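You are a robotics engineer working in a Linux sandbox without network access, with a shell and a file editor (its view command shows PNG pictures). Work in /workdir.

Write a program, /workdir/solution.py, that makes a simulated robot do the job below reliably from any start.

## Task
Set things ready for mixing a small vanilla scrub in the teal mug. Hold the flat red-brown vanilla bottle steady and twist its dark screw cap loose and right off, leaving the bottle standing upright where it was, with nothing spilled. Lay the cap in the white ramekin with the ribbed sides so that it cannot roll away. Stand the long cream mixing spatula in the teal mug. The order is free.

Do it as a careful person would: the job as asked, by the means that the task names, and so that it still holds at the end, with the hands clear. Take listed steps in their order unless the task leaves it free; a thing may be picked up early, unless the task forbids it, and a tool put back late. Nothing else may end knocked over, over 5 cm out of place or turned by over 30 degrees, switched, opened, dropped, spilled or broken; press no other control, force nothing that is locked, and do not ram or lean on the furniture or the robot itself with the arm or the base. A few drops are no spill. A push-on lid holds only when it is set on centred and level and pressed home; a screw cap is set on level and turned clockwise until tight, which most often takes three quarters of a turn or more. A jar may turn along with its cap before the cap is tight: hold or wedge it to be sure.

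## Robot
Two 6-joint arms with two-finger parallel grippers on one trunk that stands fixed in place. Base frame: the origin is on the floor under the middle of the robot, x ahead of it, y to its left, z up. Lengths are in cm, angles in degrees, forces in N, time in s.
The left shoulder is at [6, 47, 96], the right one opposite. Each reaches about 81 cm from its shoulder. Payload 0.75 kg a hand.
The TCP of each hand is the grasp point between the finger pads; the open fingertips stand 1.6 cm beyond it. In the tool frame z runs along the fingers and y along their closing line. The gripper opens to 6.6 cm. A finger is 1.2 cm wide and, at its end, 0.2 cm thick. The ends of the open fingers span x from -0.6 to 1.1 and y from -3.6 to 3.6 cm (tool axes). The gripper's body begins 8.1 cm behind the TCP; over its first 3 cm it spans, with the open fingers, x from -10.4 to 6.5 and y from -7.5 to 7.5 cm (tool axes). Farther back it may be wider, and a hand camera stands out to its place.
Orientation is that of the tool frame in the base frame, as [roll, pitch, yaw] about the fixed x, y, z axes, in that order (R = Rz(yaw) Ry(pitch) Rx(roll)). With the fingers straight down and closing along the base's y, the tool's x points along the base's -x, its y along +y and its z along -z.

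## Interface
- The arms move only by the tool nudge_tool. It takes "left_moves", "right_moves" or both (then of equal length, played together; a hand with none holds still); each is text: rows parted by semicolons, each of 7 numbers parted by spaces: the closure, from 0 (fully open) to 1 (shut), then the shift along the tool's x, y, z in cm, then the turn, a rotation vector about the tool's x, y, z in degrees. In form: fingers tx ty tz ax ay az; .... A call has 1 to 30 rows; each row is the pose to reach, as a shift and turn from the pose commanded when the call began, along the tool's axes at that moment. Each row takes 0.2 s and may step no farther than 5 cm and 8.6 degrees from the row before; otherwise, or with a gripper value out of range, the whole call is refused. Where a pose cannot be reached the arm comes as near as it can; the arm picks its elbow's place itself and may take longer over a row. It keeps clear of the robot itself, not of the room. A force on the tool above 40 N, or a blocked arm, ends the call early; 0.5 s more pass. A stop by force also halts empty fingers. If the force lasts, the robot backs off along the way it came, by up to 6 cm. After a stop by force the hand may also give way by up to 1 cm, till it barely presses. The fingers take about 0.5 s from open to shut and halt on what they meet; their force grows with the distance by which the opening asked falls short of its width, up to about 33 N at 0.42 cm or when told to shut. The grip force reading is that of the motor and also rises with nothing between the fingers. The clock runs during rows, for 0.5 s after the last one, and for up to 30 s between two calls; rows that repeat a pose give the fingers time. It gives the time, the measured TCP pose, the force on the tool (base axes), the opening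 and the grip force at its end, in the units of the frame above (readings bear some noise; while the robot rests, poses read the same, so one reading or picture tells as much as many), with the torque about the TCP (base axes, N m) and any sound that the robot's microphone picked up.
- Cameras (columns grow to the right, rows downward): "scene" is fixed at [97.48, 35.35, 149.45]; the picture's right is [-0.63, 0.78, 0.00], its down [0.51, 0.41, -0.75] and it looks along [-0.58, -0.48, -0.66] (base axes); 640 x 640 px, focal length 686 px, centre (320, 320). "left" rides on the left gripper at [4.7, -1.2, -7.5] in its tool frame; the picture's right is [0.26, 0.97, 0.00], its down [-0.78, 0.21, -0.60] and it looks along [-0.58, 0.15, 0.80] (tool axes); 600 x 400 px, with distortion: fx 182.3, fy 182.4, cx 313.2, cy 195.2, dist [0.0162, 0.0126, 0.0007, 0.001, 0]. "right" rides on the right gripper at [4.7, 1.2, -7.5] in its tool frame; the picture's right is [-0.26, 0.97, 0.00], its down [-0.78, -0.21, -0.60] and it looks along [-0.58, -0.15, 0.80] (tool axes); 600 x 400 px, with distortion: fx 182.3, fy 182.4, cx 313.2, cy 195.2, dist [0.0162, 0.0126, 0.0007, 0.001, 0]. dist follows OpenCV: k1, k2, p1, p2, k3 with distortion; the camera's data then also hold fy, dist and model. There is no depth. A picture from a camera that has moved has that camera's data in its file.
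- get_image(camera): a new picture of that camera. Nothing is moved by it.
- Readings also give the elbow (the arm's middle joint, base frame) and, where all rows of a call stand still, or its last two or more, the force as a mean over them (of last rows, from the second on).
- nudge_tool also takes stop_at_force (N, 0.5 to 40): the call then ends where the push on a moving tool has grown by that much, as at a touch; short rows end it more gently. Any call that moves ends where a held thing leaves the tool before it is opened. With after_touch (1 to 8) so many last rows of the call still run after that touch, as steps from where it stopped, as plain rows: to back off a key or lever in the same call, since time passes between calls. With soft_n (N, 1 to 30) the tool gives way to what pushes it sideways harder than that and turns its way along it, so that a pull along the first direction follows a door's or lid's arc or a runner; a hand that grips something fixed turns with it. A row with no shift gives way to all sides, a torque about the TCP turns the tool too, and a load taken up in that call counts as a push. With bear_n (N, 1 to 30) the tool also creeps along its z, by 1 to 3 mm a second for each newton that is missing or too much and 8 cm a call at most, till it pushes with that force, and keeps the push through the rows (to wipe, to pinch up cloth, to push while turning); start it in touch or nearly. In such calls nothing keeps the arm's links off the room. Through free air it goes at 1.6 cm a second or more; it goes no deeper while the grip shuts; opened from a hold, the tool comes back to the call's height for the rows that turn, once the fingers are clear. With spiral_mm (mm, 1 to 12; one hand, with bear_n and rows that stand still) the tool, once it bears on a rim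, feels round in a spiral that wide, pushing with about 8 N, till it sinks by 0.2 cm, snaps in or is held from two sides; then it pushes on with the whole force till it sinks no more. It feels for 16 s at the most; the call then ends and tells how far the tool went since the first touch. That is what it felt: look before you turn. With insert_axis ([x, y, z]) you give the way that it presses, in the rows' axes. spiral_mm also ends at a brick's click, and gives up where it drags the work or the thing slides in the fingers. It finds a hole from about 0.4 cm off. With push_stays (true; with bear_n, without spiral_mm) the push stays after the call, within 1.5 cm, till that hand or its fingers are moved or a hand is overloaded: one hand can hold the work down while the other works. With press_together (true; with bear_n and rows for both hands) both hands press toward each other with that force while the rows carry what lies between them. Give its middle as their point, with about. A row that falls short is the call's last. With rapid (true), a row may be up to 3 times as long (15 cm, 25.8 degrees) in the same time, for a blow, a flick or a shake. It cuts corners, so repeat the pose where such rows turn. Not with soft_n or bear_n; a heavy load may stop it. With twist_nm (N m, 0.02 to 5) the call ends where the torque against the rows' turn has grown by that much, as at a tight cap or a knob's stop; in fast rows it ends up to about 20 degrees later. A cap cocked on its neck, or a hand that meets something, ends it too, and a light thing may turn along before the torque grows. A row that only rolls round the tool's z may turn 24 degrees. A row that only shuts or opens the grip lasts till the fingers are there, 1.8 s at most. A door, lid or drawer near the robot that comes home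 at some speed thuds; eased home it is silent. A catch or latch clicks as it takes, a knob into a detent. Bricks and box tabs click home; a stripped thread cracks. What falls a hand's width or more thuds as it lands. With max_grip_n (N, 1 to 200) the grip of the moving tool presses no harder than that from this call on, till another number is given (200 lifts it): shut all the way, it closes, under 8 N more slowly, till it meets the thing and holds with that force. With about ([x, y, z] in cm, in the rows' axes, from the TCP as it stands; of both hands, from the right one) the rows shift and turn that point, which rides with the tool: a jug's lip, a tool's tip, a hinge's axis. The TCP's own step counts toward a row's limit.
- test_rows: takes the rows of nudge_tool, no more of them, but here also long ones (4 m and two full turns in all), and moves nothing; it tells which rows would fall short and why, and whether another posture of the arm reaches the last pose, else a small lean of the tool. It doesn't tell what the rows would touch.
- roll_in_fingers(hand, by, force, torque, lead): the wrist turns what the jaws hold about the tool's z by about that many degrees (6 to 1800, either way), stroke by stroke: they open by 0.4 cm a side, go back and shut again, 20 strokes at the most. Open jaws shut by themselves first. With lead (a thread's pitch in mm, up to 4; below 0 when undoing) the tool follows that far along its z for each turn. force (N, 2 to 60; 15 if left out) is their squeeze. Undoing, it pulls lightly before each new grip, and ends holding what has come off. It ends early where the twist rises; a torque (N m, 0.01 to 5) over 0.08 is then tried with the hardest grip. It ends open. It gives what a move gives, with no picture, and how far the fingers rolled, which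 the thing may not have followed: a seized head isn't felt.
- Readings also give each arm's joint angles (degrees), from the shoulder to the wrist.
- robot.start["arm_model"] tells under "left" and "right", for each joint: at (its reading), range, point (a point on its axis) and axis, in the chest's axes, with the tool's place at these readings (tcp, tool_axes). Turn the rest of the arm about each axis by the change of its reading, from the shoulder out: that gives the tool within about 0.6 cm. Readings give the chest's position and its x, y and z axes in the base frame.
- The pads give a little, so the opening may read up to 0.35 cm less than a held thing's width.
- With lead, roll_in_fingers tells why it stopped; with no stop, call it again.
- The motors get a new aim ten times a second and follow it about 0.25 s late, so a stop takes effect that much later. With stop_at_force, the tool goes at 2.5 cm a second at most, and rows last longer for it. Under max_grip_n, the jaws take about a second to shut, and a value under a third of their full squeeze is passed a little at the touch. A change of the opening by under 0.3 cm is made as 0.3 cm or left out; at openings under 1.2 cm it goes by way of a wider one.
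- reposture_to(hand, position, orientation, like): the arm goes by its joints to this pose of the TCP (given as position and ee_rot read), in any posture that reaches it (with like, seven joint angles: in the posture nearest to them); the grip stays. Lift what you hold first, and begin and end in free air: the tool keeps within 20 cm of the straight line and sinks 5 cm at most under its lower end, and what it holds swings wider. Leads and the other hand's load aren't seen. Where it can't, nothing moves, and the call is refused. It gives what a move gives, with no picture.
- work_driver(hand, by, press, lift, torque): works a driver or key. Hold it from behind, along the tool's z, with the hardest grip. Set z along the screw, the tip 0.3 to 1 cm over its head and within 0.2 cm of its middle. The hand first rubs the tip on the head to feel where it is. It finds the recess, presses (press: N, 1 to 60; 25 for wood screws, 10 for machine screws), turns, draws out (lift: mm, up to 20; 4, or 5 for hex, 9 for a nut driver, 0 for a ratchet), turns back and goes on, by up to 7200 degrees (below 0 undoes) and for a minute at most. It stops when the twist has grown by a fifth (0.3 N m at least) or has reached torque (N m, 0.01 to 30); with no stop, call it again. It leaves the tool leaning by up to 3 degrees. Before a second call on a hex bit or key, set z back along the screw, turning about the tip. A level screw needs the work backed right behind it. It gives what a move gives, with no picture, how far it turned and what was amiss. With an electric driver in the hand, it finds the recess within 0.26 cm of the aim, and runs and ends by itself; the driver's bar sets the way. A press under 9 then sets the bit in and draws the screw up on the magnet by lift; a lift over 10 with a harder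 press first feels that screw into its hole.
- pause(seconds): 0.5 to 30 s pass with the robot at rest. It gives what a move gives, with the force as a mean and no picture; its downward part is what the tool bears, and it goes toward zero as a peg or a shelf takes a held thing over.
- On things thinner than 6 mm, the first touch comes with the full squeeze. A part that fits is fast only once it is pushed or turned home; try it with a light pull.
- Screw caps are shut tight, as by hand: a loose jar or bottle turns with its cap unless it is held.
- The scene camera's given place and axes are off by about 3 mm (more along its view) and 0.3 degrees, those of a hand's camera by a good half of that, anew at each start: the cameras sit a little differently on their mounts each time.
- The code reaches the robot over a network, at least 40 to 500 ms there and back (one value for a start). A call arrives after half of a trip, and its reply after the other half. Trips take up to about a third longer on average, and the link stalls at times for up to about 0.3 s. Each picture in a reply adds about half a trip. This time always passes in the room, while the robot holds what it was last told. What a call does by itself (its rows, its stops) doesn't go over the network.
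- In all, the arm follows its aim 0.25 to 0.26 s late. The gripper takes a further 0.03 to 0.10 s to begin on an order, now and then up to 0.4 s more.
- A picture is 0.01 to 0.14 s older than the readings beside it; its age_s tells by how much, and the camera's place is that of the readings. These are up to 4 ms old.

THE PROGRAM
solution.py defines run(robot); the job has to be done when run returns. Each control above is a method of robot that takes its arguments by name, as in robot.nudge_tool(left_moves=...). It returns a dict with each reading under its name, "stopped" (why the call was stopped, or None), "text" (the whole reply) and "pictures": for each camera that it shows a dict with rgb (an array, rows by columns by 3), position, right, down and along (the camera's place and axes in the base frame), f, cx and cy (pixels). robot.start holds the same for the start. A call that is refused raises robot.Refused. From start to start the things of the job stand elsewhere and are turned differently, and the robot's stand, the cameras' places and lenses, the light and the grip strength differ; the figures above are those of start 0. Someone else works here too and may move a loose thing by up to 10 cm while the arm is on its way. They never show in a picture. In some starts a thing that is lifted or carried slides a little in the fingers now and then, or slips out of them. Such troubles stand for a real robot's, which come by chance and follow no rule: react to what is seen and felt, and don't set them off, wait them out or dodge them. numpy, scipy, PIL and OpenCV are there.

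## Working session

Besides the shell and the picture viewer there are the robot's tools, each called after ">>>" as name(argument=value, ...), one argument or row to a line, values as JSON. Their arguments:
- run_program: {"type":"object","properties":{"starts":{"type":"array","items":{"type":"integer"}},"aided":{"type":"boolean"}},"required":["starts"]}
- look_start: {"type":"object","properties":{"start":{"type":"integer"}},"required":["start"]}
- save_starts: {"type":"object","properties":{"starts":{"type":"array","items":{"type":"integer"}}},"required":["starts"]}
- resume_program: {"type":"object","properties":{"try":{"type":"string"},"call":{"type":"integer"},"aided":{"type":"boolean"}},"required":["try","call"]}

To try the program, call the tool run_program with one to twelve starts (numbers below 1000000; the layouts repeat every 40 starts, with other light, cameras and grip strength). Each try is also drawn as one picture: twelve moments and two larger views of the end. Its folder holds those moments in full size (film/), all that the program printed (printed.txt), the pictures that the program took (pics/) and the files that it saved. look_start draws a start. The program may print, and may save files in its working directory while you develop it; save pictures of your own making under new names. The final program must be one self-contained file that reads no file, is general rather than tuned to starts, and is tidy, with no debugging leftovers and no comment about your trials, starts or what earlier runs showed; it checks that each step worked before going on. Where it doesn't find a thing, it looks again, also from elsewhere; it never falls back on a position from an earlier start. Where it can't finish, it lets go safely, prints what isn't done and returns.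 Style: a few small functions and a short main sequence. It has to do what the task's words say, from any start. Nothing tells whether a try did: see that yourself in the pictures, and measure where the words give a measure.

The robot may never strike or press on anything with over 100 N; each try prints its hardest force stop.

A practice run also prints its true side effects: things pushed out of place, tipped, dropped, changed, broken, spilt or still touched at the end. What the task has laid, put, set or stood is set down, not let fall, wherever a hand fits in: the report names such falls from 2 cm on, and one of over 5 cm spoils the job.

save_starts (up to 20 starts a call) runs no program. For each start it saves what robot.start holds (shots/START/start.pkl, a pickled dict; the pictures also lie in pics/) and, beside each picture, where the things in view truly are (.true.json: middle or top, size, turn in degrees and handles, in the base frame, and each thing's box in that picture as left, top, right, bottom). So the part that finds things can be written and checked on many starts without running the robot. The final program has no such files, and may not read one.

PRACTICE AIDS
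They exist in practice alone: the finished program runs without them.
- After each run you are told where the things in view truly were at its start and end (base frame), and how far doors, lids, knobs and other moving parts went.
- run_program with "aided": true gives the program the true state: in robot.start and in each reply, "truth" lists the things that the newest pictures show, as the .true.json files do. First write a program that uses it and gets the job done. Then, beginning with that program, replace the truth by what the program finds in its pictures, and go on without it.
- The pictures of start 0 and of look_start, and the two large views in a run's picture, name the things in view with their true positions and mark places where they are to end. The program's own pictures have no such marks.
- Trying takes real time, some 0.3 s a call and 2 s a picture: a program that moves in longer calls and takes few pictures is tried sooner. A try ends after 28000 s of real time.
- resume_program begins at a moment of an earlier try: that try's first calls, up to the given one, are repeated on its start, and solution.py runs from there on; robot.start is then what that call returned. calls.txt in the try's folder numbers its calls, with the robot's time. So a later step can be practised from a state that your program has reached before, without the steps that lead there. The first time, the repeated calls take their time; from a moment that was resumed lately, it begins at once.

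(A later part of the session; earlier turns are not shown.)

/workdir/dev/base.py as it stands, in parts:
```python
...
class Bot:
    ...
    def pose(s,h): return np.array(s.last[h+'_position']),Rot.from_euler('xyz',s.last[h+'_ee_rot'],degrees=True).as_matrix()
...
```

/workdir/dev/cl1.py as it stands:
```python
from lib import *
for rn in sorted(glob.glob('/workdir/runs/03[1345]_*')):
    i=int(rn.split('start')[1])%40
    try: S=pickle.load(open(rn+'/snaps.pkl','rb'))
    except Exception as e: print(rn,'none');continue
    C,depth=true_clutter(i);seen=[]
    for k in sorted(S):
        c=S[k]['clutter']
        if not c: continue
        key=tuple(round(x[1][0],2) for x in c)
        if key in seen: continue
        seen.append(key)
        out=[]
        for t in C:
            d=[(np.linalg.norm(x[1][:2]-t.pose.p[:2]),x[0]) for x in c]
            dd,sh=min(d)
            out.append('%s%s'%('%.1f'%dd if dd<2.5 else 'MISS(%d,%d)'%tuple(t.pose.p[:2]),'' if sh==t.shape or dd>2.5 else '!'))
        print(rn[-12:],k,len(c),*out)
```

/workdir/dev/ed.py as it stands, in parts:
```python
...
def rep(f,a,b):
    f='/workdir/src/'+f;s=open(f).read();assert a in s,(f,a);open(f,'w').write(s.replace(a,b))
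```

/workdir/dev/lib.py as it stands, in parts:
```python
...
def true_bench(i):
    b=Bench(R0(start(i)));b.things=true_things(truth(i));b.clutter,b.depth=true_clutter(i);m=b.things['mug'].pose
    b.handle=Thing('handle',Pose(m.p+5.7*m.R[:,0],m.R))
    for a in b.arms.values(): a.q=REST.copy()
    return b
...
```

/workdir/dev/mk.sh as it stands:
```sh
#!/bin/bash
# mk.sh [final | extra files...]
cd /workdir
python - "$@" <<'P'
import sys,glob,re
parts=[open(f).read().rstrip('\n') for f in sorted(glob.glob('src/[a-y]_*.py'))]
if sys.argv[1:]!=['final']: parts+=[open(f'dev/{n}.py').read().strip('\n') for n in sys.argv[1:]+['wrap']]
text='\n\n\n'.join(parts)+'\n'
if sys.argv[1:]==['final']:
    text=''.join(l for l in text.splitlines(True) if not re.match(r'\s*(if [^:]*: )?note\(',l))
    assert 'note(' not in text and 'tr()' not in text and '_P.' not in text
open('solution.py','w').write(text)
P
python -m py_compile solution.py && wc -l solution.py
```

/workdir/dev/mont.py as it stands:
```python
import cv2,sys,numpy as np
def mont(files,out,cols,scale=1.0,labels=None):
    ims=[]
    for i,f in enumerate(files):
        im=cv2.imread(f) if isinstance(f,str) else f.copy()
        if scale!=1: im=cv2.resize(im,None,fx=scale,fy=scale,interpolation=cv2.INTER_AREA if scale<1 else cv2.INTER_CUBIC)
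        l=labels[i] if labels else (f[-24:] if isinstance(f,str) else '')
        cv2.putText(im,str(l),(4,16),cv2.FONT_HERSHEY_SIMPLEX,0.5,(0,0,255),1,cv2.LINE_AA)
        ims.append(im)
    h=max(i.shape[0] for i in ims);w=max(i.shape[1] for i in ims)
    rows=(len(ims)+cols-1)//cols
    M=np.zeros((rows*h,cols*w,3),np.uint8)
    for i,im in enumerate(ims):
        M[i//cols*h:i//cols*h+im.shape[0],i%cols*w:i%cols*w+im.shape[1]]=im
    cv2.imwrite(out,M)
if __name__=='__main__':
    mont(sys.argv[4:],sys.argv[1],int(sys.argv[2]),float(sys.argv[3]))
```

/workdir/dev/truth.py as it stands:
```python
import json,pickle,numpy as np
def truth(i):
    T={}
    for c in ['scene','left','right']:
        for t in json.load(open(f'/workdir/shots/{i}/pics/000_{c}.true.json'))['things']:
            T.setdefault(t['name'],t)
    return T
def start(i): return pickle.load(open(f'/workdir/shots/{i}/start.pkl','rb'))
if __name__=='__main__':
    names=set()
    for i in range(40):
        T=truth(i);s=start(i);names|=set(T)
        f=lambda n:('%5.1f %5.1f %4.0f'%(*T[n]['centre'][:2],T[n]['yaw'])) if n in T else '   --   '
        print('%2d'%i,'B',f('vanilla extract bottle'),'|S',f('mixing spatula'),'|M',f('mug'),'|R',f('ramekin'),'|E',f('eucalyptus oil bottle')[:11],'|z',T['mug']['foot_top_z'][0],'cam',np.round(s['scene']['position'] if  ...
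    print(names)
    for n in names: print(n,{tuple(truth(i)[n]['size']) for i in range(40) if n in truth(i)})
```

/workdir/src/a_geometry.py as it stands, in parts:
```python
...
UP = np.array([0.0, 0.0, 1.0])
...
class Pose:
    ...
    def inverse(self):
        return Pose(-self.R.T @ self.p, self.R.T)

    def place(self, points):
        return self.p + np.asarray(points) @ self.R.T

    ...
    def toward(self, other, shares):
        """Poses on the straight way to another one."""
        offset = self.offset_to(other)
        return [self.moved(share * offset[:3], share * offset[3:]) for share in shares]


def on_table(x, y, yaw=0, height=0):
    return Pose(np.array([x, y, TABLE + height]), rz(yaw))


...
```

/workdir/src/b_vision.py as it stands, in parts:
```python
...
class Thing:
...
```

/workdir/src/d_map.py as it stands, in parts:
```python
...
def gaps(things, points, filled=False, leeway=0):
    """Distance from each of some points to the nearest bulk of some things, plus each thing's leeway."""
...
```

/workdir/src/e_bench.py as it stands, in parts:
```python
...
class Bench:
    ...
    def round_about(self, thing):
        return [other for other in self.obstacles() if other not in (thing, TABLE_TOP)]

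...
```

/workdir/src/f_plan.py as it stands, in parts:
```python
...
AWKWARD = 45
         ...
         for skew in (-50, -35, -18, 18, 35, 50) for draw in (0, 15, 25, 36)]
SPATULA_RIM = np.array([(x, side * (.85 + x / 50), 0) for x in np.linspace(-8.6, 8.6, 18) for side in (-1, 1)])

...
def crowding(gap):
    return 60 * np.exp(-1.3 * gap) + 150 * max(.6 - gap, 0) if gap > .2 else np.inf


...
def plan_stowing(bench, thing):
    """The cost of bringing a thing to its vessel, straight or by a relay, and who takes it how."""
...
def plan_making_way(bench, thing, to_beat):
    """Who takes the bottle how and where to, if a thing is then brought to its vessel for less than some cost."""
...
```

>>> run_program(
  starts=[239,199,279,319],
  aided=true,
)

```text
start 239: the program ran to its end; ended at 350 s after 225 calls; force stops 0; side effects: spent bottle/cap on the floor; spent bottle broken; gift jar was pushed out of place; spent bottle/cap was pushed out of place; picture: runs/041_start239/film.png
truly, at the start (base frame, cm): vanilla extract bottle middle [51.5, 11.3, 81.1], turned -77.0 degrees; vanilla cap middle [51.5, 11.3, 85.8], turned -77.0 degrees; table ramekin top [32.8, 13.6, 76.8], turned 50.0 degrees; mixing spatula middle [63.3, 18.6, 76.2], turned 43.0 degrees; mug middle [53.6, -9.0, 80.7], turned 78.0 degrees; lid middle [48.8, 31.1, 83.4], turned -25.0 degrees; ramekin middle [32.8, 13.6, 78.3], turned 50.0 degrees; eucalyptus oil bottle middle [48.8, 31.1, 80.0], turned -25.0 degrees; gift jar lid middle [60.5, 25.1, 81.1], turned -45.0 degrees; gift jar lid middle [57.6, 38.5, 81.1], turned -5.0 degrees; small gift jar middle [60.5, 25.1, 78.8], turned -45.0 degrees; small gift jar middle [57.6, 38.5, 78.8], turned -5.0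 degrees; lid middle [71.8, 20.2, 83.4], turned -60.0 degrees; tea tree oil bottle middle [71.8, 20.2, 80.0], turned -60.0 degrees
truly, at the end (base frame, cm): vanilla extract bottle middle [51.3, 10.9, 81.1], turned -75.0 degrees; mixing spatula middle [54.7, -12.0, 83.9], turned 143.0 degrees; mug middle [53.6, -9.0, 80.7], turned 78.0 degrees; gift jar lid middle [48.5, 28.7, 81.1], turned -78.0 degrees; small gift jar middle [48.5, 28.7, 78.8], turned -78.0 degrees; ramekin middle [32.8, 13.6, 78.3], turned 50.0 degrees; gift jar lid middle [57.6, 38.5, 81.1], turned -5.0 degrees
Done: the cap is in the ramekin.
Done: the spatula is in the mug.

start 199: the program ran to its end; ended at 314 s after 187 calls; force stops 0; side effects: none; picture: runs/041_start199/film.png
truly, at the start (base frame, cm): vanilla extract bottle middle [51.5, 11.3, 81.1], turned -77.0 degrees; vanilla cap middle [51.5, 11.3, 85.8], turned -77.0 degrees; table ramekin top [32.8, 13.6, 76.8], turned 50.0 degrees; mixing spatula middle [63.3, 18.6, 76.2], turned 43.0 degrees; mug middle [53.6, -9.0, 80.7], turned 78.0 degrees; lid middle [48.8, 31.1, 83.4], turned -25.0 degrees; eucalyptus oil bottle middle [48.8, 31.1, 80.0], turned -25.0 degrees; gift jar lid middle [57.6, 38.5, 81.1], turned -5.0 degrees; gift jar lid middle [60.5, 25.1, 81.1], turned -45.0 degrees; ramekin middle [32.8, 13.6, 78.3], turned 50.0 degrees; small gift jar middle [57.6, 38.5, 78.8], turned -5.0 degrees; small gift jar middle [60.5, 25.1, 78.8], turned -45.0 degrees; lid middle [71.8, 20.2, 83.4], turned -60.0 degrees; tea tree oil bottle middle [71.8, 20.2, 80.0], turned -60.0 degrees; dial middle [67.2, 49.5, 80.8], turned to 0.0 degrees (shut 0.0, open 355.0); white sugar tub lid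 middle [76.4, 37.5, 83.2], turned -51.0 degrees
truly, at the end (base frame, cm): vanilla extract bottle middle [51.6, 11.2, 81.1], turned -76.0 degrees; vanilla cap middle [33.3, 14.5, 77.5], turned -100.0 degrees; mixing spatula middle [54.1, -12.5, 83.9], turned 117.0 degrees; mug middle [53.6, -9.0, 80.7], turned 78.0 degrees; lid middle [48.8, 31.1, 83.4], turned -25.0 degrees; eucalyptus oil bottle middle [48.8, 31.1, 80.0], turned -25.0 degrees; ramekin middle [32.7, 13.4, 78.3], turned 50.0 degrees; gift jar lid middle [58.5, 27.0, 81.1], turned -69.0 degrees; gift jar lid middle [57.6, 38.5, 81.1], turned -5.0 degrees; small gift jar middle [58.5, 27.0, 78.8], turned -69.0 degrees; small gift jar middle [57.6, 38.5, 78.8], turned -5.0 degrees
truly, parts that move: dial turns from 0 (shut) to 355 (open) degrees: 0 at the start, 0 to 0 on the way, 0 at the end
Done: the cap is in the ramekin.
Done: the spatula is in the mug.

start 279: the program ran to its end; ended at 284 s after 186 calls; force stops 0; side effects: none; picture: runs/041_start279/film.png
truly, at the start (base frame, cm): vanilla extract bottle middle [51.5, 11.3, 81.1], turned -77.0 degrees; vanilla cap middle [51.5, 11.3, 85.8], turned -77.0 degrees; table ramekin top [32.8, 13.6, 76.8], turned 50.0 degrees; mixing spatula middle [63.3, 18.6, 76.2], turned 43.0 degrees; mug middle [53.6, -9.0, 80.7], turned 78.0 degrees; lid middle [48.8, 31.1, 83.4], turned -25.0 degrees; ramekin middle [32.8, 13.6, 78.3], turned 50.0 degrees; eucalyptus oil bottle middle [48.8, 31.1, 80.0], turned -25.0 degrees; gift jar lid middle [60.5, 25.1, 81.1], turned -45.0 degrees; gift jar lid middle [57.6, 38.5, 81.1], turned -5.0 degrees; small gift jar middle [60.5, 25.1, 78.8], turned -45.0 degrees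; small gift jar middle [57.6, 38.5, 78.8], turned -5.0 degrees
truly, at the end (base frame, cm): vanilla extract bottle middle [51.6, 11.3, 81.1], turned -77.0 degrees; vanilla cap middle [33.7, 14.7, 77.5], turned -104.0 degrees; table ramekin top [32.7, 13.4, 76.8], turned 49.0 degrees; mixing spatula middle [54.7, -12.1, 83.9], turned 140.0 degrees; mug middle [53.6, -9.0, 80.7], turned 78.0 degrees; lid middle [48.8, 31.1, 83.4], turned -25.0 degrees; eucalyptus oil bottle middle [48.8, 31.1, 80.0], turned -25.0 degrees; ramekin middle [32.7, 13.4, 78.3], turned 49.0 degrees; gift jar lid middle [56.7, 26.4, 81.1], turned -66.0 degrees; gift jar lid middle [57.6, 38.5, 81.1], turned -5.0 degrees; small gift jar middle [56.7, 26.4, 78.8], turned -66.0 degrees; small gift jar middle [57.6, 38.5, 78.8], turned -5.0 degrees
Done: the cap is in the ramekin.
Done: the spatula is in the mug.

start 319: the program ran to its end; ended at 300 s after 194 calls; force stops 0; side effects: gift jar was pushed out of place; picture: runs/041_start319/film.png
truly, at the start (base frame, cm): vanilla extract bottle middle [51.5, 11.3, 81.1], turned -77.0 degrees; vanilla cap middle [51.5, 11.3, 85.8], turned -77.0 degrees; table ramekin top [32.8, 13.6, 76.8], turned 50.0 degrees; mixing spatula middle [63.3, 18.6, 76.2], turned 43.0 degrees; mug middle [53.6, -9.0, 80.7], turned 78.0 degrees; ramekin middle [32.8, 13.6, 78.3], turned 50.0 degrees; lid middle [48.8, 31.1, 83.4], turned -25.0 degrees; eucalyptus oil bottle middle [48.8, 31.1, 80.0], turned -25.0 degrees; gift jar lid middle [60.5, 25.1, 81.1], turned -45.0 degrees; gift jar lid middle [57.6, 38.5, 81.1], turned -5.0 degrees
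truly, at the end (base frame, cm): vanilla extract bottle middle [51.6, 11.2, 81.1], turned -76.0 degrees; vanilla cap middle [32.8, 13.9, 77.5], turned -91.0 degrees; table ramekin top [32.7, 13.3, 76.8], turned 51.0 degrees; mixing spatula middle [54.7, -12.0, 83.9], turned 142.0 degrees; mug middle [53.6, -9.0, 80.7], turned 78.0 degrees; lid middle [48.8, 31.1, 83.4], turned -25.0 degrees; eucalyptus oil bottle middle [48.8, 31.1, 80.0], turned -25.0 degrees; ramekin middle [32.7, 13.3, 78.3], turned 51.0 degrees; gift jar lid middle [56.1, 26.7, 81.1], turned -80.0 degrees; gift jar lid middle [57.6, 38.5, 81.1], turned -5.0 degrees; small gift jar middle [56.1, 26.7, 78.8], turned -80.0 degrees; small gift jar middle [57.6, 38.5, 78.8], turned -5.0 degrees
Done: the cap is in the ramekin.
Done: the spatula is in the mug.
```

```bash
cd /workdir && for s in 239 199 279 319; do echo == $s; grep "plan_\|took\| at \|touch\|put_in\|hanging" runs/041_start$s/notes.txt | cut -c1-200 | tail -22; done; cd dev; sed -i 's/03\[1345\]_/041_/' cl1.py; python cl1.py
```

```text
== 239
[33] plan_uncapping 120.8 ('left', 2.5, np.float64(25.0), array([ -5.,   0., -30.]), False)
[48] at [-0.03  0.03  0.14 -0.1  -0.11 -0.01]
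[49] took capped bottle 2.48 [ 0.    0.08  0.08 -0.01  0.11 -0.14] ext [51.4, 11.3, 81.1] -77.0 cap [51.4, 11.3, 85.8] -77.0 pat [63.3, 18.6, 76.2] 43.0
[60] plan_uncapping 23.9 ('right', 2.5, np.float64(75.0), array([0., 0., 0.]), True)
[76] at [ 0.06 -0.01 -0.03  0.13  0.28 -0.36]
[77] took capped bottle 2.46 [ 0.04 -0.01 -0.04  0.07  0.22 -0.3 ] ext [46.9, 11.2, 81.1] -109.0 cap [46.9, 11.2, 85.8] -109.0 pat [63.3, 18.6, 76.2] 43.0
[125] put_in 11.9 inf None
[163] at [ 0.04  0.09  0.1   0.16 -0.37  0.03]
[164] took bottle 2.48 [-0.02  0.11  0.01  0.25 -0.21 -0.02] ext [47.7, 11.1, 81.1] -110.0 cap [32.5, 13.4, 77.5] -129.0 pat [63.3, 18.6, 76.2] 43.0
[175] plan_stowing 126.7 spatula ('left', np.float64(-5.0), np.float64(20.0), (np.float64(50.0), np.float64(0.0)), None)
[188] touch 0.6 -0.23163253488914393 [-21.5, 11.1, 5.9]
[190] touch 0.6 -0.2876134061183677 [-18.3, 9.7, 8.1]
[190] at [-0.06  0.01 -0.24 -0.27 -0.15 -0.07]
[191] took spatula 1.18 [ 0.16 -0.09 -0.2  -0.55 -0.88 -0.19] ext [51.3, 10.9, 81.1] -75.0 cap [32.5, 13.4, 77.5] -129.0 pat [59.1, 19.3, 76.3] 93.0
[195] hanging [ 0.  -1.5] 0.08 [ 244. 4486.  -52.] [ 335. 4919.  -64.]
[195] put_in 14.3 inf None
[202] hanging [0. 0.] 0.00 [ 843. 1714.  297.] [ 843. 1714.  297.]
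== 199
[29] plan_uncapping 126.1 ('left', 2.5, np.float64(52.0), array([ -7.,  -9., -30.]), True)
[42] at [ 0.01  0.09 -0.01  0.09 -0.2   0.07]
[43] took capped bottle 2.46 [ 0.03  0.14 -0.04  0.15 -0.04 -0.09] ext [51.5, 11.3, 81.1] -77.0 cap [51.5, 11.3, 85.8] -77.0 pat [63.3, 18.6, 76.2] 43.0
[115] put_in 40.4 inf None
[135] plan_stowing 121.2 spatula ('left', np.float64(-5.0), np.float64(20.0), (np.float64(50.0), np.float64(0.0)), None)
[147] touch 0.6 -0.42003115553755777 [-4.4, 3.6, 6.8]
[148] touch 1 -0.38965460742910807 [-9.9, 7.3, 9.8]
[150] touch 0.6 -0.2815434400629613 [1.4, 1.7, 9.9]
[150] at [ 0.04  0.05 -0.48  0.   -0.24 -0.1 ]
[151] took spatula 1.18 [-0.01 -0.16 -0.47 -0.05 -0.49 -0.42] ext [51.6, 11.2, 81.1] -76.0 cap [33.3, 14.5, 77.5] -100.0 pat [59.1, 19.1, 76.3] 94.0
[155] hanging [ 0.  -1.5] 0.12 [1162. 5127.  -15.] [1335. 5854.  -29.]
[155] put_in 13.6 inf None
[164] hanging [ 0.  -1.5] 0.07 [ 486. 4937.  201.] [ 568. 5601.  158.]
== 279
[29] plan_uncapping 121.1 ('left', 2.5, np.float64(52.0), array([ -7., -10., -30.]), True)
[41] at [ 0.02 -0.08 -0.04 -0.27 -0.36  0.46]
[42] took capped bottle 2.48 [-0.   -0.13 -0.04 -0.04 -0.1   0.47] ext [51.4, 11.3, 81.1] -76.0 cap [51.4, 11.3, 85.8] -76.0 pat [63.3, 18.6, 76.2] 43.0
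[112] put_in 40.3 inf None
[133] plan_stowing 122.9 spatula ('left', np.float64(-5.0), np.float64(20.0), (np.float64(50.0), np.float64(0.0)), None)
[143] touch 0.6 -0.11595854374895964 [3.6, -0.1, 10.2]
[145] touch 0.6 -0.18331312588917115 [-23.5, 13.7, 12.2]
[145] at [ 0.24 -0.09 -0.04 -0.52 -0.54 -0.09]
[146] took spatula 1.22 [ 0.24 -0.29 -0.16 -0.82 -0.63 -0.09] ext [51.6, 11.3, 81.1] -77.0 cap [33.7, 14.7, 77.5] -104.0 pat [59.2, 19.4, 76.3] 93.0
[150] hanging [ 0.  -1.5] 0.02 [ 765. 4682.  -26.] [ 770. 4958.   -8.]
[150] put_in 11.2 inf None
[157] hanging [6.  1.5] 0.34 [ 334. -700.  315.] [212.  48. 225.]
[160] hanging [6.  1.5] 0.15 [ 264. -432.  235.] [114.  28.  50.]
[160] put_in 3.9 inf None
[165] hanging [0. 0.] 0.00 [273.  44. 110.] [273.  44. 110.]
== 319
[29] plan_uncapping 122.7 ('left', 2.5, np.float64(52.0), array([ -7., -10., -30.]), True)
[45] at [-0.    0.07 -0.03  0.2  -0.2  -0.13]
[46] took capped bottle 2.46 [ 0.04 -0.2   0.19 -0.22 -0.41 -0.63] ext [51.5, 11.3, 81.1] -77.0 cap [51.5, 11.3, 85.8] -77.0 pat [63.3, 18.6, 76.2] 43.0
[118] put_in 40.2 inf None
[142] plan_stowing 120.7 spatula ('left', np.float64(-5.0), np.float64(20.0), (np.float64(50.0), np.float64(0.0)), None)
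[154] touch 0.6 -0.5005980242542591 [15.9, -6.5, 9.9]
[155] touch 1 -0.5087417995332117 [-17.7, 10.7, 8.0]
[157] touch 0.6 -0.3286779999602487 [-22.1, 9.6, 9.8]
[158] touch 1 -0.3127568595291592 [-22.0, 13.7, 13.6]
[158] at [ 0.19 -0.03 -0.53 -0.2  -0.24 -0.29]
[159] took spatula 1.22 [ 0.36 -0.2  -0.51 -0.38 -0.59 -0.01] ext [51.6, 11.2, 81.1] -76.0 cap [32.8, 13.9, 77.5] -91.0 pat [59.2, 19.6, 76.3] 94.0
[163] hanging [0. 0.] 0.00 [1159. 4857.  -21.] [1159. 4857.  -21.]
[163] put_in 12.7 inf None
[170] hanging [0. 0.] 0.00 [ 481. -112.  332.] [ 481. -112.  332.]
041_start199 35 12 0.8 0.5 0.9 0.5 0.5 2.5
041_start239 37 10 0.9 0.5 0.5 0.3 0.7 MISS(76,37)
041_start279 35 8 0.8 0.7 0.7 0.8 0.5 1.5
041_start319 35 10 0.8 0.4 0.7 0.5 0.5 1.4
```

```bash
cd /workdir/dev && cat ed.py p1.py; python - <<'P'
from lib import *
jar=Thing('jar',on_table(60,25))
print('gap at the jar centre, table height:',gaps([jar],np.array([60,25,76.])),' 1 cm up:',gaps([jar],np.array([60,25,77.])))
P
grep -n "gaps(" ../src/*.py
```

```text
def sub(f,a,b,new):
    f='/workdir/src/'+f;s=open(f).read();i=s.index(a);j=s.index(b,i) if b else len(s)
    open(f,'w').write(s[:i]+new+s[j:])
def rep(f,a,b):
    f='/workdir/src/'+f;s=open(f).read();assert a in s,(f,a);open(f,'w').write(s.replace(a,b))
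from lib import *
import lib
tilt=lambda g:np.degrees(np.arccos(-g.pose.R[2,2]))
for i in (map(int,sys.argv[1:]) if len(sys.argv)>1 else range(40)):
    b=true_bench(i);T=b.things;t=time.time();out=[]
    lib.note=lambda *a:out.append(a[0])
    try:
        h,g,site,ready=plan_uncapping(b,T['bottle']);out.append('%s w%.1f t%.0f %s %s'%(h.side[0],g.width,tilt(g),T['bottle'].pose.offset_to(site)[[0,1,5]].round().astype(int).tolist(),ready))
        if ready:
            c0,p=reach(b,h,T['bottle'],g,site);hb=h.balls(p[-1],g.width)
            c,(a,tg,path)=twister(picks(b,T['bottle'],TWISTS,on_table(*site.p[:2])),h,hb)
            out.append('hold %.0f q3 %.0f q5 %.0f | twist %.0f t%.0f q3 %.0f q5 %.0f gap %.1f'%(c0,p[:,2].min(),abs(p[:,4]).min(),c,tilt(tg),path[:,2].min(),abs(path[:,4]).min(),apart(a.balls(path,4.5),hb)))
            cap=Thing('cap',site);out.append('cap %.0f'%stowing(b,a,cap,Pose(-9*UP,np.eye(3))@tg.pose)[0])
    except Trouble as e: pass
    print(i,*out,'| %.0fs'%(time.time()-t),flush=True)
gap at the jar centre, table height: 0.0  1 cm up: -1.0
../src/b_vision.py:328:             if not others or gaps(others, bulk_balls(shape, thing.pose)[:, :3], True).min() > 0]
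../src/d_map.py:6:def gaps(things, points, filled=False, leeway=0):
../src/d_map.py:29:    near = GRID[gaps(things, GRID) < 6]
../src/d_map.py:69:            if gaps(things + found, GRID[i, j], True) > SHAPES[shape].bulk[2]:
../src/e_bench.py:175:        return np.min([(gaps(things, body[..., :3]) - body[..., 3]).min(1),
../src/e_bench.py:176:                       (gaps(things, hand[..., :3], leeway=leeway) - hand[..., 3]).min(1),
../src/f_plan.py:114:        cost += crowding(gaps(bench.round_about(thing), [step.place(SPATULA_RIM) for step in swept]).min() + .5)
../src/f_plan.py:152:        free = cells[(depth.min(1) > 3) & (gaps(others, points, True).min(1) > 3)]
../src/g_steps.py:329:    beside = gaps([bench.things["ramekin"]], holder.balls()[:, :3]).min() < 5
```

```bash
cd /workdir/dev && cat > p7.py <<'P'
from lib import *
import lib
def show(b,T):
    out=[];lib.note=lambda *a:out.append(' '.join(map(str,a)).replace('np.float64',''))
    cost,plan=plan_stowing(b,T['spatula']);s=out[-1]
    if plan and plan[1].square:
        g=plan[1];pose=T['spatula'].pose
        swept=pose.toward(pose@g.then@g.square.pose.inverse(),np.linspace(0,1,11))
        s+=' sweepgap %.1f'%gaps(b.round_about(T['spatula']),[st.place(SPATULA_RIM*[1,1,0]+UP) for st in swept],True).min()
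    if cost>3*AWKWARD:
        way=plan_making_way(b,T['spatula'],cost);s+=' || '+out[-1]
    return s
if __name__=='__main__':
  for i in (map(int,sys.argv[1:]) if len(sys.argv)>1 else range(40)):
    b=true_bench(i);T=b.things;T['bottle'].shape='bottle';t=time.time()
    print(i,show(b,T),'| %.0fs'%(time.time()-t),flush=True)
P
(OMP_NUM_THREADS=1 python p7.py > p7a.txt 2>&1 &) ; sleep 5; python - <<'P'
from ed import *
rep('f_plan.py',"side * (.85 + x / 50), 0) for x","side * (.85 + x / 50), 1) for x")
rep('f_plan.py',"""        cost += crowding(gaps(bench.round_about(thing), [step.place(SPATULA_RIM) for step in swept]).min() + .5)
""","""        rims = [step.place(SPATULA_RIM) for step in swept]
        cost += crowding(gaps(bench.round_about(thing), rims, filled=True).min() + .5)
""")
P
OMP_NUM_THREADS=1 timeout 560 python p7.py > p7b.txt 2>&1; paste -d'\n' p7a.txt p7b.txt | sed 's/| [0-9]*s$//' | uniq -c | cut -c1-200
```

```text
      2 0 plan_stowing 97.6 spatula ('left', (3.0), (20.0), None, array([ -1., -12., -89.])) 
      2 1 plan_stowing 9.6 spatula ('left', (-4.0), (0.0), None, None) 
      2 2 plan_stowing 15.5 spatula ('left', (-3.0), (20.0), None, None) 
      2 3 plan_stowing 64.2 spatula ('left', (-5.0), (20.0), None, array([-6., -0., 30.])) 
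      2 4 plan_stowing 49.8 spatula ('left', (-3.0), (40.0), None, array([ -5.,  -2., -30.])) 
      2 5 plan_stowing 23.1 spatula ('left', (-3.0), (30.0), None, array([ -2.,   1., -30.])) 
      2 6 plan_stowing 28.4 spatula ('left', (-4.0), (0.0), None, None) 
      2 7 plan_stowing 83.1 spatula ('left', (-3.0), (30.0), None, array([  -8.,    3., -120.])) 
      2 8 plan_stowing 4.8 spatula ('left', (-4.0), (0.0), None, None) 
      2 9 plan_stowing 12.6 spatula ('left', (-6.0), (20.0), None, None) 
      2 10 plan_stowing 35.8 spatula ('right', (-8.0), (30.0), None, None) 
      2 11 plan_stowing 9.0 spatula ('left', (-6.0), (30.0), None, None) 
      2 12 plan_stowing 17.9 spatula ('left', (-4.0), (0.0), None, array([-2.,  3., 30.])) 
      2 13 plan_stowing 32.7 spatula ('left', (-3.0), (20.0), None, None) 
      2 14 plan_stowing 57.3 spatula ('left', (-0.0), (30.0), None, array([ -3.,  -1., -30.])) 
      2 15 plan_stowing 50.3 spatula ('left', (-4.0), (0.0), None, array([-11., -16.,   0.])) 
      2 16 plan_stowing 4.8 spatula ('right', (-5.0), (20.0), None, None) 
      2 17 plan_stowing 56.1 spatula ('left', (-3.0), (40.0), ((18.0), (0.0)), array([ 1., -2., 30.])) sweepgap 1.9 
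      2 18 plan_stowing 15.2 spatula ('left', (-7.0), (0.0), None, None) 
      2 19 plan_stowing 8.7 spatula ('left', (-5.0), (20.0), None, None) 
      2 20 plan_stowing 9.4 spatula ('left', (-7.0), (40.0), None, None) 
      2 21 plan_stowing 18.1 spatula ('left', (-6.0), (20.0), None, None) 
      2 22 plan_stowing 64.8 spatula ('left', (3.0), (20.0), None, array([ -2.,  -7., -30.])) 
      2 23 plan_stowing 61.9 spatula ('left', (-3.0), (20.0), None, array([  -8.,    4., -150.])) 
      2 24 plan_stowing 48.3 spatula ('left', (-3.0), (20.0), None, None) 
      2 25 plan_stowing 97.0 spatula ('left', (-2.0), (40.0), None, array([-20.,   8., -90.])) 
      2 26 plan_stowing 59.6 spatula ('left', (-3.0), (20.0), None, array([ 2., -9., -0.])) 
      2 27 plan_stowing 4.2 spatula ('left', (-5.0), (40.0), None, None) 
      2 28 plan_stowing 105.7 spatula ('left', (-5.0), (40.0), ((-50.0), (5.0)), None) sweepgap 0.3 
      2 29 plan_stowing 316.7 spatula ('left', (-2.0), (30.0), ((18.0), (0.0)), array([ -4.,  -7., -30.])) sweepgap 3.6 || plan_making_way 126.46318984308688 197.3827313550168 [-0.4 -4.6  0.   0.   0.
      2 30 plan_stowing 12.5 spatula ('right', (-8.0), (40.0), None, None) 
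      2 31 plan_stowing 71.8 spatula ('left', (-2.0), (30.0), None, array([ -9., -11., -60.])) 
      2 32 plan_stowing 184.6 spatula ('left', (-4.0), (20.0), ((-50.0), (5.0)), array([-15., -17., -89.])) sweepgap 0.3 || plan_making_way 43.02875105496679 92.81122964351232 [-0.9 -8.1  0.   0.   0.
      2 33 plan_stowing 74.0 spatula ('left', (1.0), (20.0), None, array([-0.,  1., 30.])) 
      2 34 plan_stowing 36.0 spatula ('right', (-8.0), (40.0), None, None) 
      2 35 plan_stowing 3.0 spatula ('right', (-5.0), (30.0), None, None) 
      2 36 plan_stowing 3.4 spatula ('left', (-4.0), (0.0), None, None) 
      2 37 plan_stowing 16.4 spatula ('left', (-8.0), (40.0), None, None) 
      2 38 plan_stowing 36.4 spatula ('left', (-6.0), (0.0), None, None) 
      1 39 plan_stowing 142.0 spatula ('left', (-5.0), (20.0), ((50.0), (0.0)), None) sweepgap -1.0 || plan_making_way 67.19473573035447 116.20372069952148 [ 0.5 -6.3  0.   0.   0.   0. ] 
      1 39 plan_stowing inf spatula None || plan_making_way 67.19473573035447 116.20372069952148 [ 0.5 -6.3  0.   0.   0.   0. ] 
```

```bash
cd /workdir && bash dev/mk.sh && python dev/lint.py | grep -v "undefined top\|unused \[\]"; wc -l solution.py; ls; ls runs | tail -5
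```

```text
1849 solution.py
long 773 135 note('hanging', changes[best], '%.2f' % (scores[best] - scor
long 1247 192 note('plan_uncapping %.1f' % cost, plan and (plan[0].side, p
long 1321 345 note('plan_stowing %.1f' % cost, thing.shape, plan and (plan
long 1628 125 note('turned', start.offset_to(arm.tool())[:3], (bottle.pose
long 1821 126 cs, _ = cv2.findContours(v.hidden, cv2.RETR_LIST, cv2.CHAIN_
long 1824 137 for u in v.project(t.pose.place(outline(v, t, 90)[0])): cv2.
long 1839 167 return ' '.join('%s %s %s' % (n[8:11], T[n].get('centre'), T
long 1846 140 who=f.f_code.co_name, target=next((n for n, t in b.things.it
long 1847 143 stowed=list(b.stowed), clutter=[T(t) for t in b.clutter], ha
long 1848 181 arms={s: dict(error=a.error, doubt=a.doubt, q=a.q, opening=a
long 1849 134 grasp=a.grasp and (a.grasp.pose.p, a.grasp.pose.R, a.grasp.w
unused top []
attrs never read set()
big align 35
big stow 28
unused local tr {'k'}
1849 solution.py
__pycache__
dev
final_v1.py
pics
runs
shots
solution.py
src
src_bak28
src_bak30
src_bak31
start0
040_start239
041_start199
041_start239
041_start279
041_start319
```

>>> run_program(
  starts=[239,199,279,319],
  aided=true,
)

```text
start 239: the program ran to its end; ended at 434 s after 269 calls; force stops 0; side effects: none; picture: runs/042_start239/film.png
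truly, at the start (base frame, cm): vanilla extract bottle middle [51.5, 11.3, 81.1], turned -77.0 degrees; vanilla cap middle [51.5, 11.3, 85.8], turned -77.0 degrees; table ramekin top [32.8, 13.6, 76.8], turned 50.0 degrees; mixing spatula middle [63.3, 18.6, 76.2], turned 43.0 degrees; mug middle [53.6, -9.0, 80.7], turned 78.0 degrees; lid middle [48.8, 31.1, 83.4], turned -25.0 degrees; ramekin middle [32.8, 13.6, 78.3], turned 50.0 degrees; eucalyptus oil bottle middle [48.8, 31.1, 80.0], turned -25.0 degrees; gift jar lid middle [60.5, 25.1, 81.1], turned -45.0 degrees; gift jar lid middle [57.6, 38.5, 81.1], turned -5.0 degrees; small gift jar middle [60.5, 25.1, 78.8], turned -45.0 degrees; small gift jar middle [57.6, 38.5, 78.8], turned -5.0 degrees; lid middle [71.8, 20.2, 83.4], turned -60.0 degrees; tea tree oil bottle middle [71.8, 20.2, 80.0], turned -60.0 degrees
truly, at the end (base frame, cm): vanilla extract bottle middle [51.3, 11.2, 81.1], turned -75.0 degrees; mixing spatula middle [51.1, -10.3, 84.0], turned -22.0 degrees; mug middle [53.6, -9.0, 80.7], turned 78.0 degrees; lid middle [48.8, 31.1, 83.4], turned -25.0 degrees; eucalyptus oil bottle middle [48.8, 31.1, 80.0], turned -25.0 degrees; ramekin middle [32.8, 13.7, 78.3], turned 50.0 degrees; gift jar lid middle [57.6, 38.5, 81.1], turned -5.0 degrees; gift jar lid middle [60.5, 25.1, 81.1], turned -45.0 degrees; small gift jar middle [60.5, 25.1, 78.8], turned -45.0 degrees
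truly, parts that move: dial turns from 0 (shut) to 355 (open) degrees: 0 at the start, 0 to 0 on the way, 0 at the end
Done: the cap is in the ramekin.
Done: the spatula is in the mug.

start 199: the program ran to its end; ended at 423 s after 262 calls; force stops 0; side effects: none; picture: runs/042_start199/film.png
truly, at the start (base frame, cm): vanilla extract bottle middle [51.5, 11.3, 81.1], turned -77.0 degrees; vanilla cap middle [51.5, 11.3, 85.8], turned -77.0 degrees; table ramekin top [32.8, 13.6, 76.8], turned 50.0 degrees; mixing spatula middle [63.3, 18.6, 76.2], turned 43.0 degrees; mug middle [53.6, -9.0, 80.7], turned 78.0 degrees; lid middle [48.8, 31.1, 83.4], turned -25.0 degrees; eucalyptus oil bottle middle [48.8, 31.1, 80.0], turned -25.0 degrees; gift jar lid middle [57.6, 38.5, 81.1], turned -5.0 degrees; gift jar lid middle [60.5, 25.1, 81.1], turned -45.0 degrees; ramekin middle [32.8, 13.6, 78.3], turned 50.0 degrees; small gift jar middle [57.6, 38.5, 78.8], turned -5.0 degrees; small gift jar middle [60.5, 25.1, 78.8], turned -45.0 degrees; lid middle [71.8, 20.2, 83.4], turned -60.0 degrees; tea tree oil bottle middle [71.8, 20.2, 80.0], turned -60.0 degrees; dial middle [67.2, 49.5, 80.8], turned to 0.0 degrees (shut 0.0, open 355.0); white sugar tub lid middle [76.4, 37.5, 83.2], turned -51.0 degrees
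truly, at the end (base frame, cm): vanilla extract bottle middle [51.5, 11.3, 81.1], turned -75.0 degrees; vanilla cap middle [32.9, 13.5, 77.5], turned 168.0 degrees; mixing spatula middle [51.7, -9.4, 83.9], turned -36.0 degrees; mug middle [53.6, -9.0, 80.7], turned 78.0 degrees; lid middle [48.8, 31.1, 83.4], turned -25.0 degrees; eucalyptus oil bottle middle [48.8, 31.1, 80.0], turned -25.0 degrees; ramekin middle [32.8, 13.6, 78.3], turned 50.0 degrees; gift jar lid middle [57.6, 38.5, 81.1], turned -5.0 degrees; gift jar lid middle [60.5, 25.1, 81.1], turned -45.0 degrees; small gift jar middle [57.6, 38.5, 78.8], turned -5.0 degrees; small gift jar middle [60.5, 25.1, 78.8], turned -45.0 degrees
truly, parts that move: dial turns from 0 (shut) to 355 (open) degrees: 0 at the start, 0 to 0 on the way, 0 at the end
Done: the cap is in the ramekin.
Done: the spatula is in the mug.

start 279: the program ran to its end; ended at 363 s after 231 calls; force stops 0; side effects: none; picture: runs/042_start279/film.png
truly, at the start (base frame, cm): vanilla extract bottle middle [51.5, 11.3, 81.1], turned -77.0 degrees; vanilla cap middle [51.5, 11.3, 85.8], turned -77.0 degrees; table ramekin top [32.8, 13.6, 76.8], turned 50.0 degrees; mixing spatula middle [63.3, 18.6, 76.2], turned 43.0 degrees; mug middle [53.6, -9.0, 80.7], turned 78.0 degrees; lid middle [48.8, 31.1, 83.4], turned -25.0 degrees; ramekin middle [32.8, 13.6, 78.3], turned 50.0 degrees; eucalyptus oil bottle middle [48.8, 31.1, 80.0], turned -25.0 degrees; gift jar lid middle [60.5, 25.1, 81.1], turned -45.0 degrees; gift jar lid middle [57.6, 38.5, 81.1], turned -5.0 degrees; small gift jar middle [60.5, 25.1, 78.8], turned -45.0 degrees; small gift jar middle [57.6, 38.5, 78.8], turned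 -5.0 degrees
truly, at the end (base frame, cm): vanilla extract bottle middle [51.7, 11.4, 81.1], turned -75.0 degrees; vanilla cap middle [33.3, 14.6, 77.5], turned -100.0 degrees; table ramekin top [32.8, 13.5, 76.8], turned 51.0 degrees; mixing spatula middle [51.3, -10.2, 83.8], turned -13.0 degrees; mug middle [53.6, -9.0, 80.7], turned 78.0 degrees; lid middle [48.8, 31.1, 83.4], turned -25.0 degrees; eucalyptus oil bottle middle [48.8, 31.1, 80.0], turned -25.0 degrees; ramekin middle [32.8, 13.5, 78.3], turned 51.0 degrees; gift jar lid middle [57.6, 38.5, 81.1], turned -5.0 degrees; gift jar lid middle [60.5, 25.1, 81.1], turned -45.0 degrees; small gift jar middle [57.6, 38.5, 78.8], turned -5.0 degrees; small gift jar middle [60.5, 25.1, 78.8], turned -45.0 degrees
Done: the cap is in the ramekin.
Done: the spatula is in the mug.

start 319: the program ran to its end; ended at 418 s after 261 calls; force stops 0; side effects: none; picture: runs/042_start319/film.png
truly, at the start (base frame, cm): vanilla extract bottle middle [51.5, 11.3, 81.1], turned -77.0 degrees; vanilla cap middle [51.5, 11.3, 85.8], turned -77.0 degrees; table ramekin top [32.8, 13.6, 76.8], turned 50.0 degrees; mixing spatula middle [63.3, 18.6, 76.2], turned 43.0 degrees; mug middle [53.6, -9.0, 80.7], turned 78.0 degrees; ramekin middle [32.8, 13.6, 78.3], turned 50.0 degrees; lid middle [48.8, 31.1, 83.4], turned -25.0 degrees; eucalyptus oil bottle middle [48.8, 31.1, 80.0], turned -25.0 degrees; gift jar lid middle [60.5, 25.1, 81.1], turned -45.0 degrees; gift jar lid middle [57.6, 38.5, 81.1], turned -5.0 degrees
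truly, at the end (base frame, cm): vanilla extract bottle middle [51.5, 11.5, 81.1], turned -74.0 degrees; vanilla cap middle [33.3, 14.5, 77.5], turned -94.0 degrees; table ramekin top [32.8, 13.5, 76.8], turned 49.0 degrees; mixing spatula middle [51.3, -10.1, 83.9], turned -15.0 degrees; mug middle [53.6, -9.0, 80.7], turned 78.0 degrees; lid middle [48.8, 31.1, 83.4], turned -25.0 degrees; eucalyptus oil bottle middle [48.8, 31.1, 80.0], turned -25.0 degrees; ramekin middle [32.8, 13.5, 78.3], turned 49.0 degrees; gift jar lid middle [57.6, 38.5, 81.1], turned -5.0 degrees; gift jar lid middle [60.5, 25.1, 81.1], turned -45.0 degrees; small gift jar middle [57.6, 38.5, 78.8], turned -5.0 degrees; small gift jar middle [60.5, 25.1, 78.8], turned -45.0 degrees
Trouble: the spatula is no longer where it was
Done: the cap is in the ramekin.
Done: the spatula is in the mug.
```

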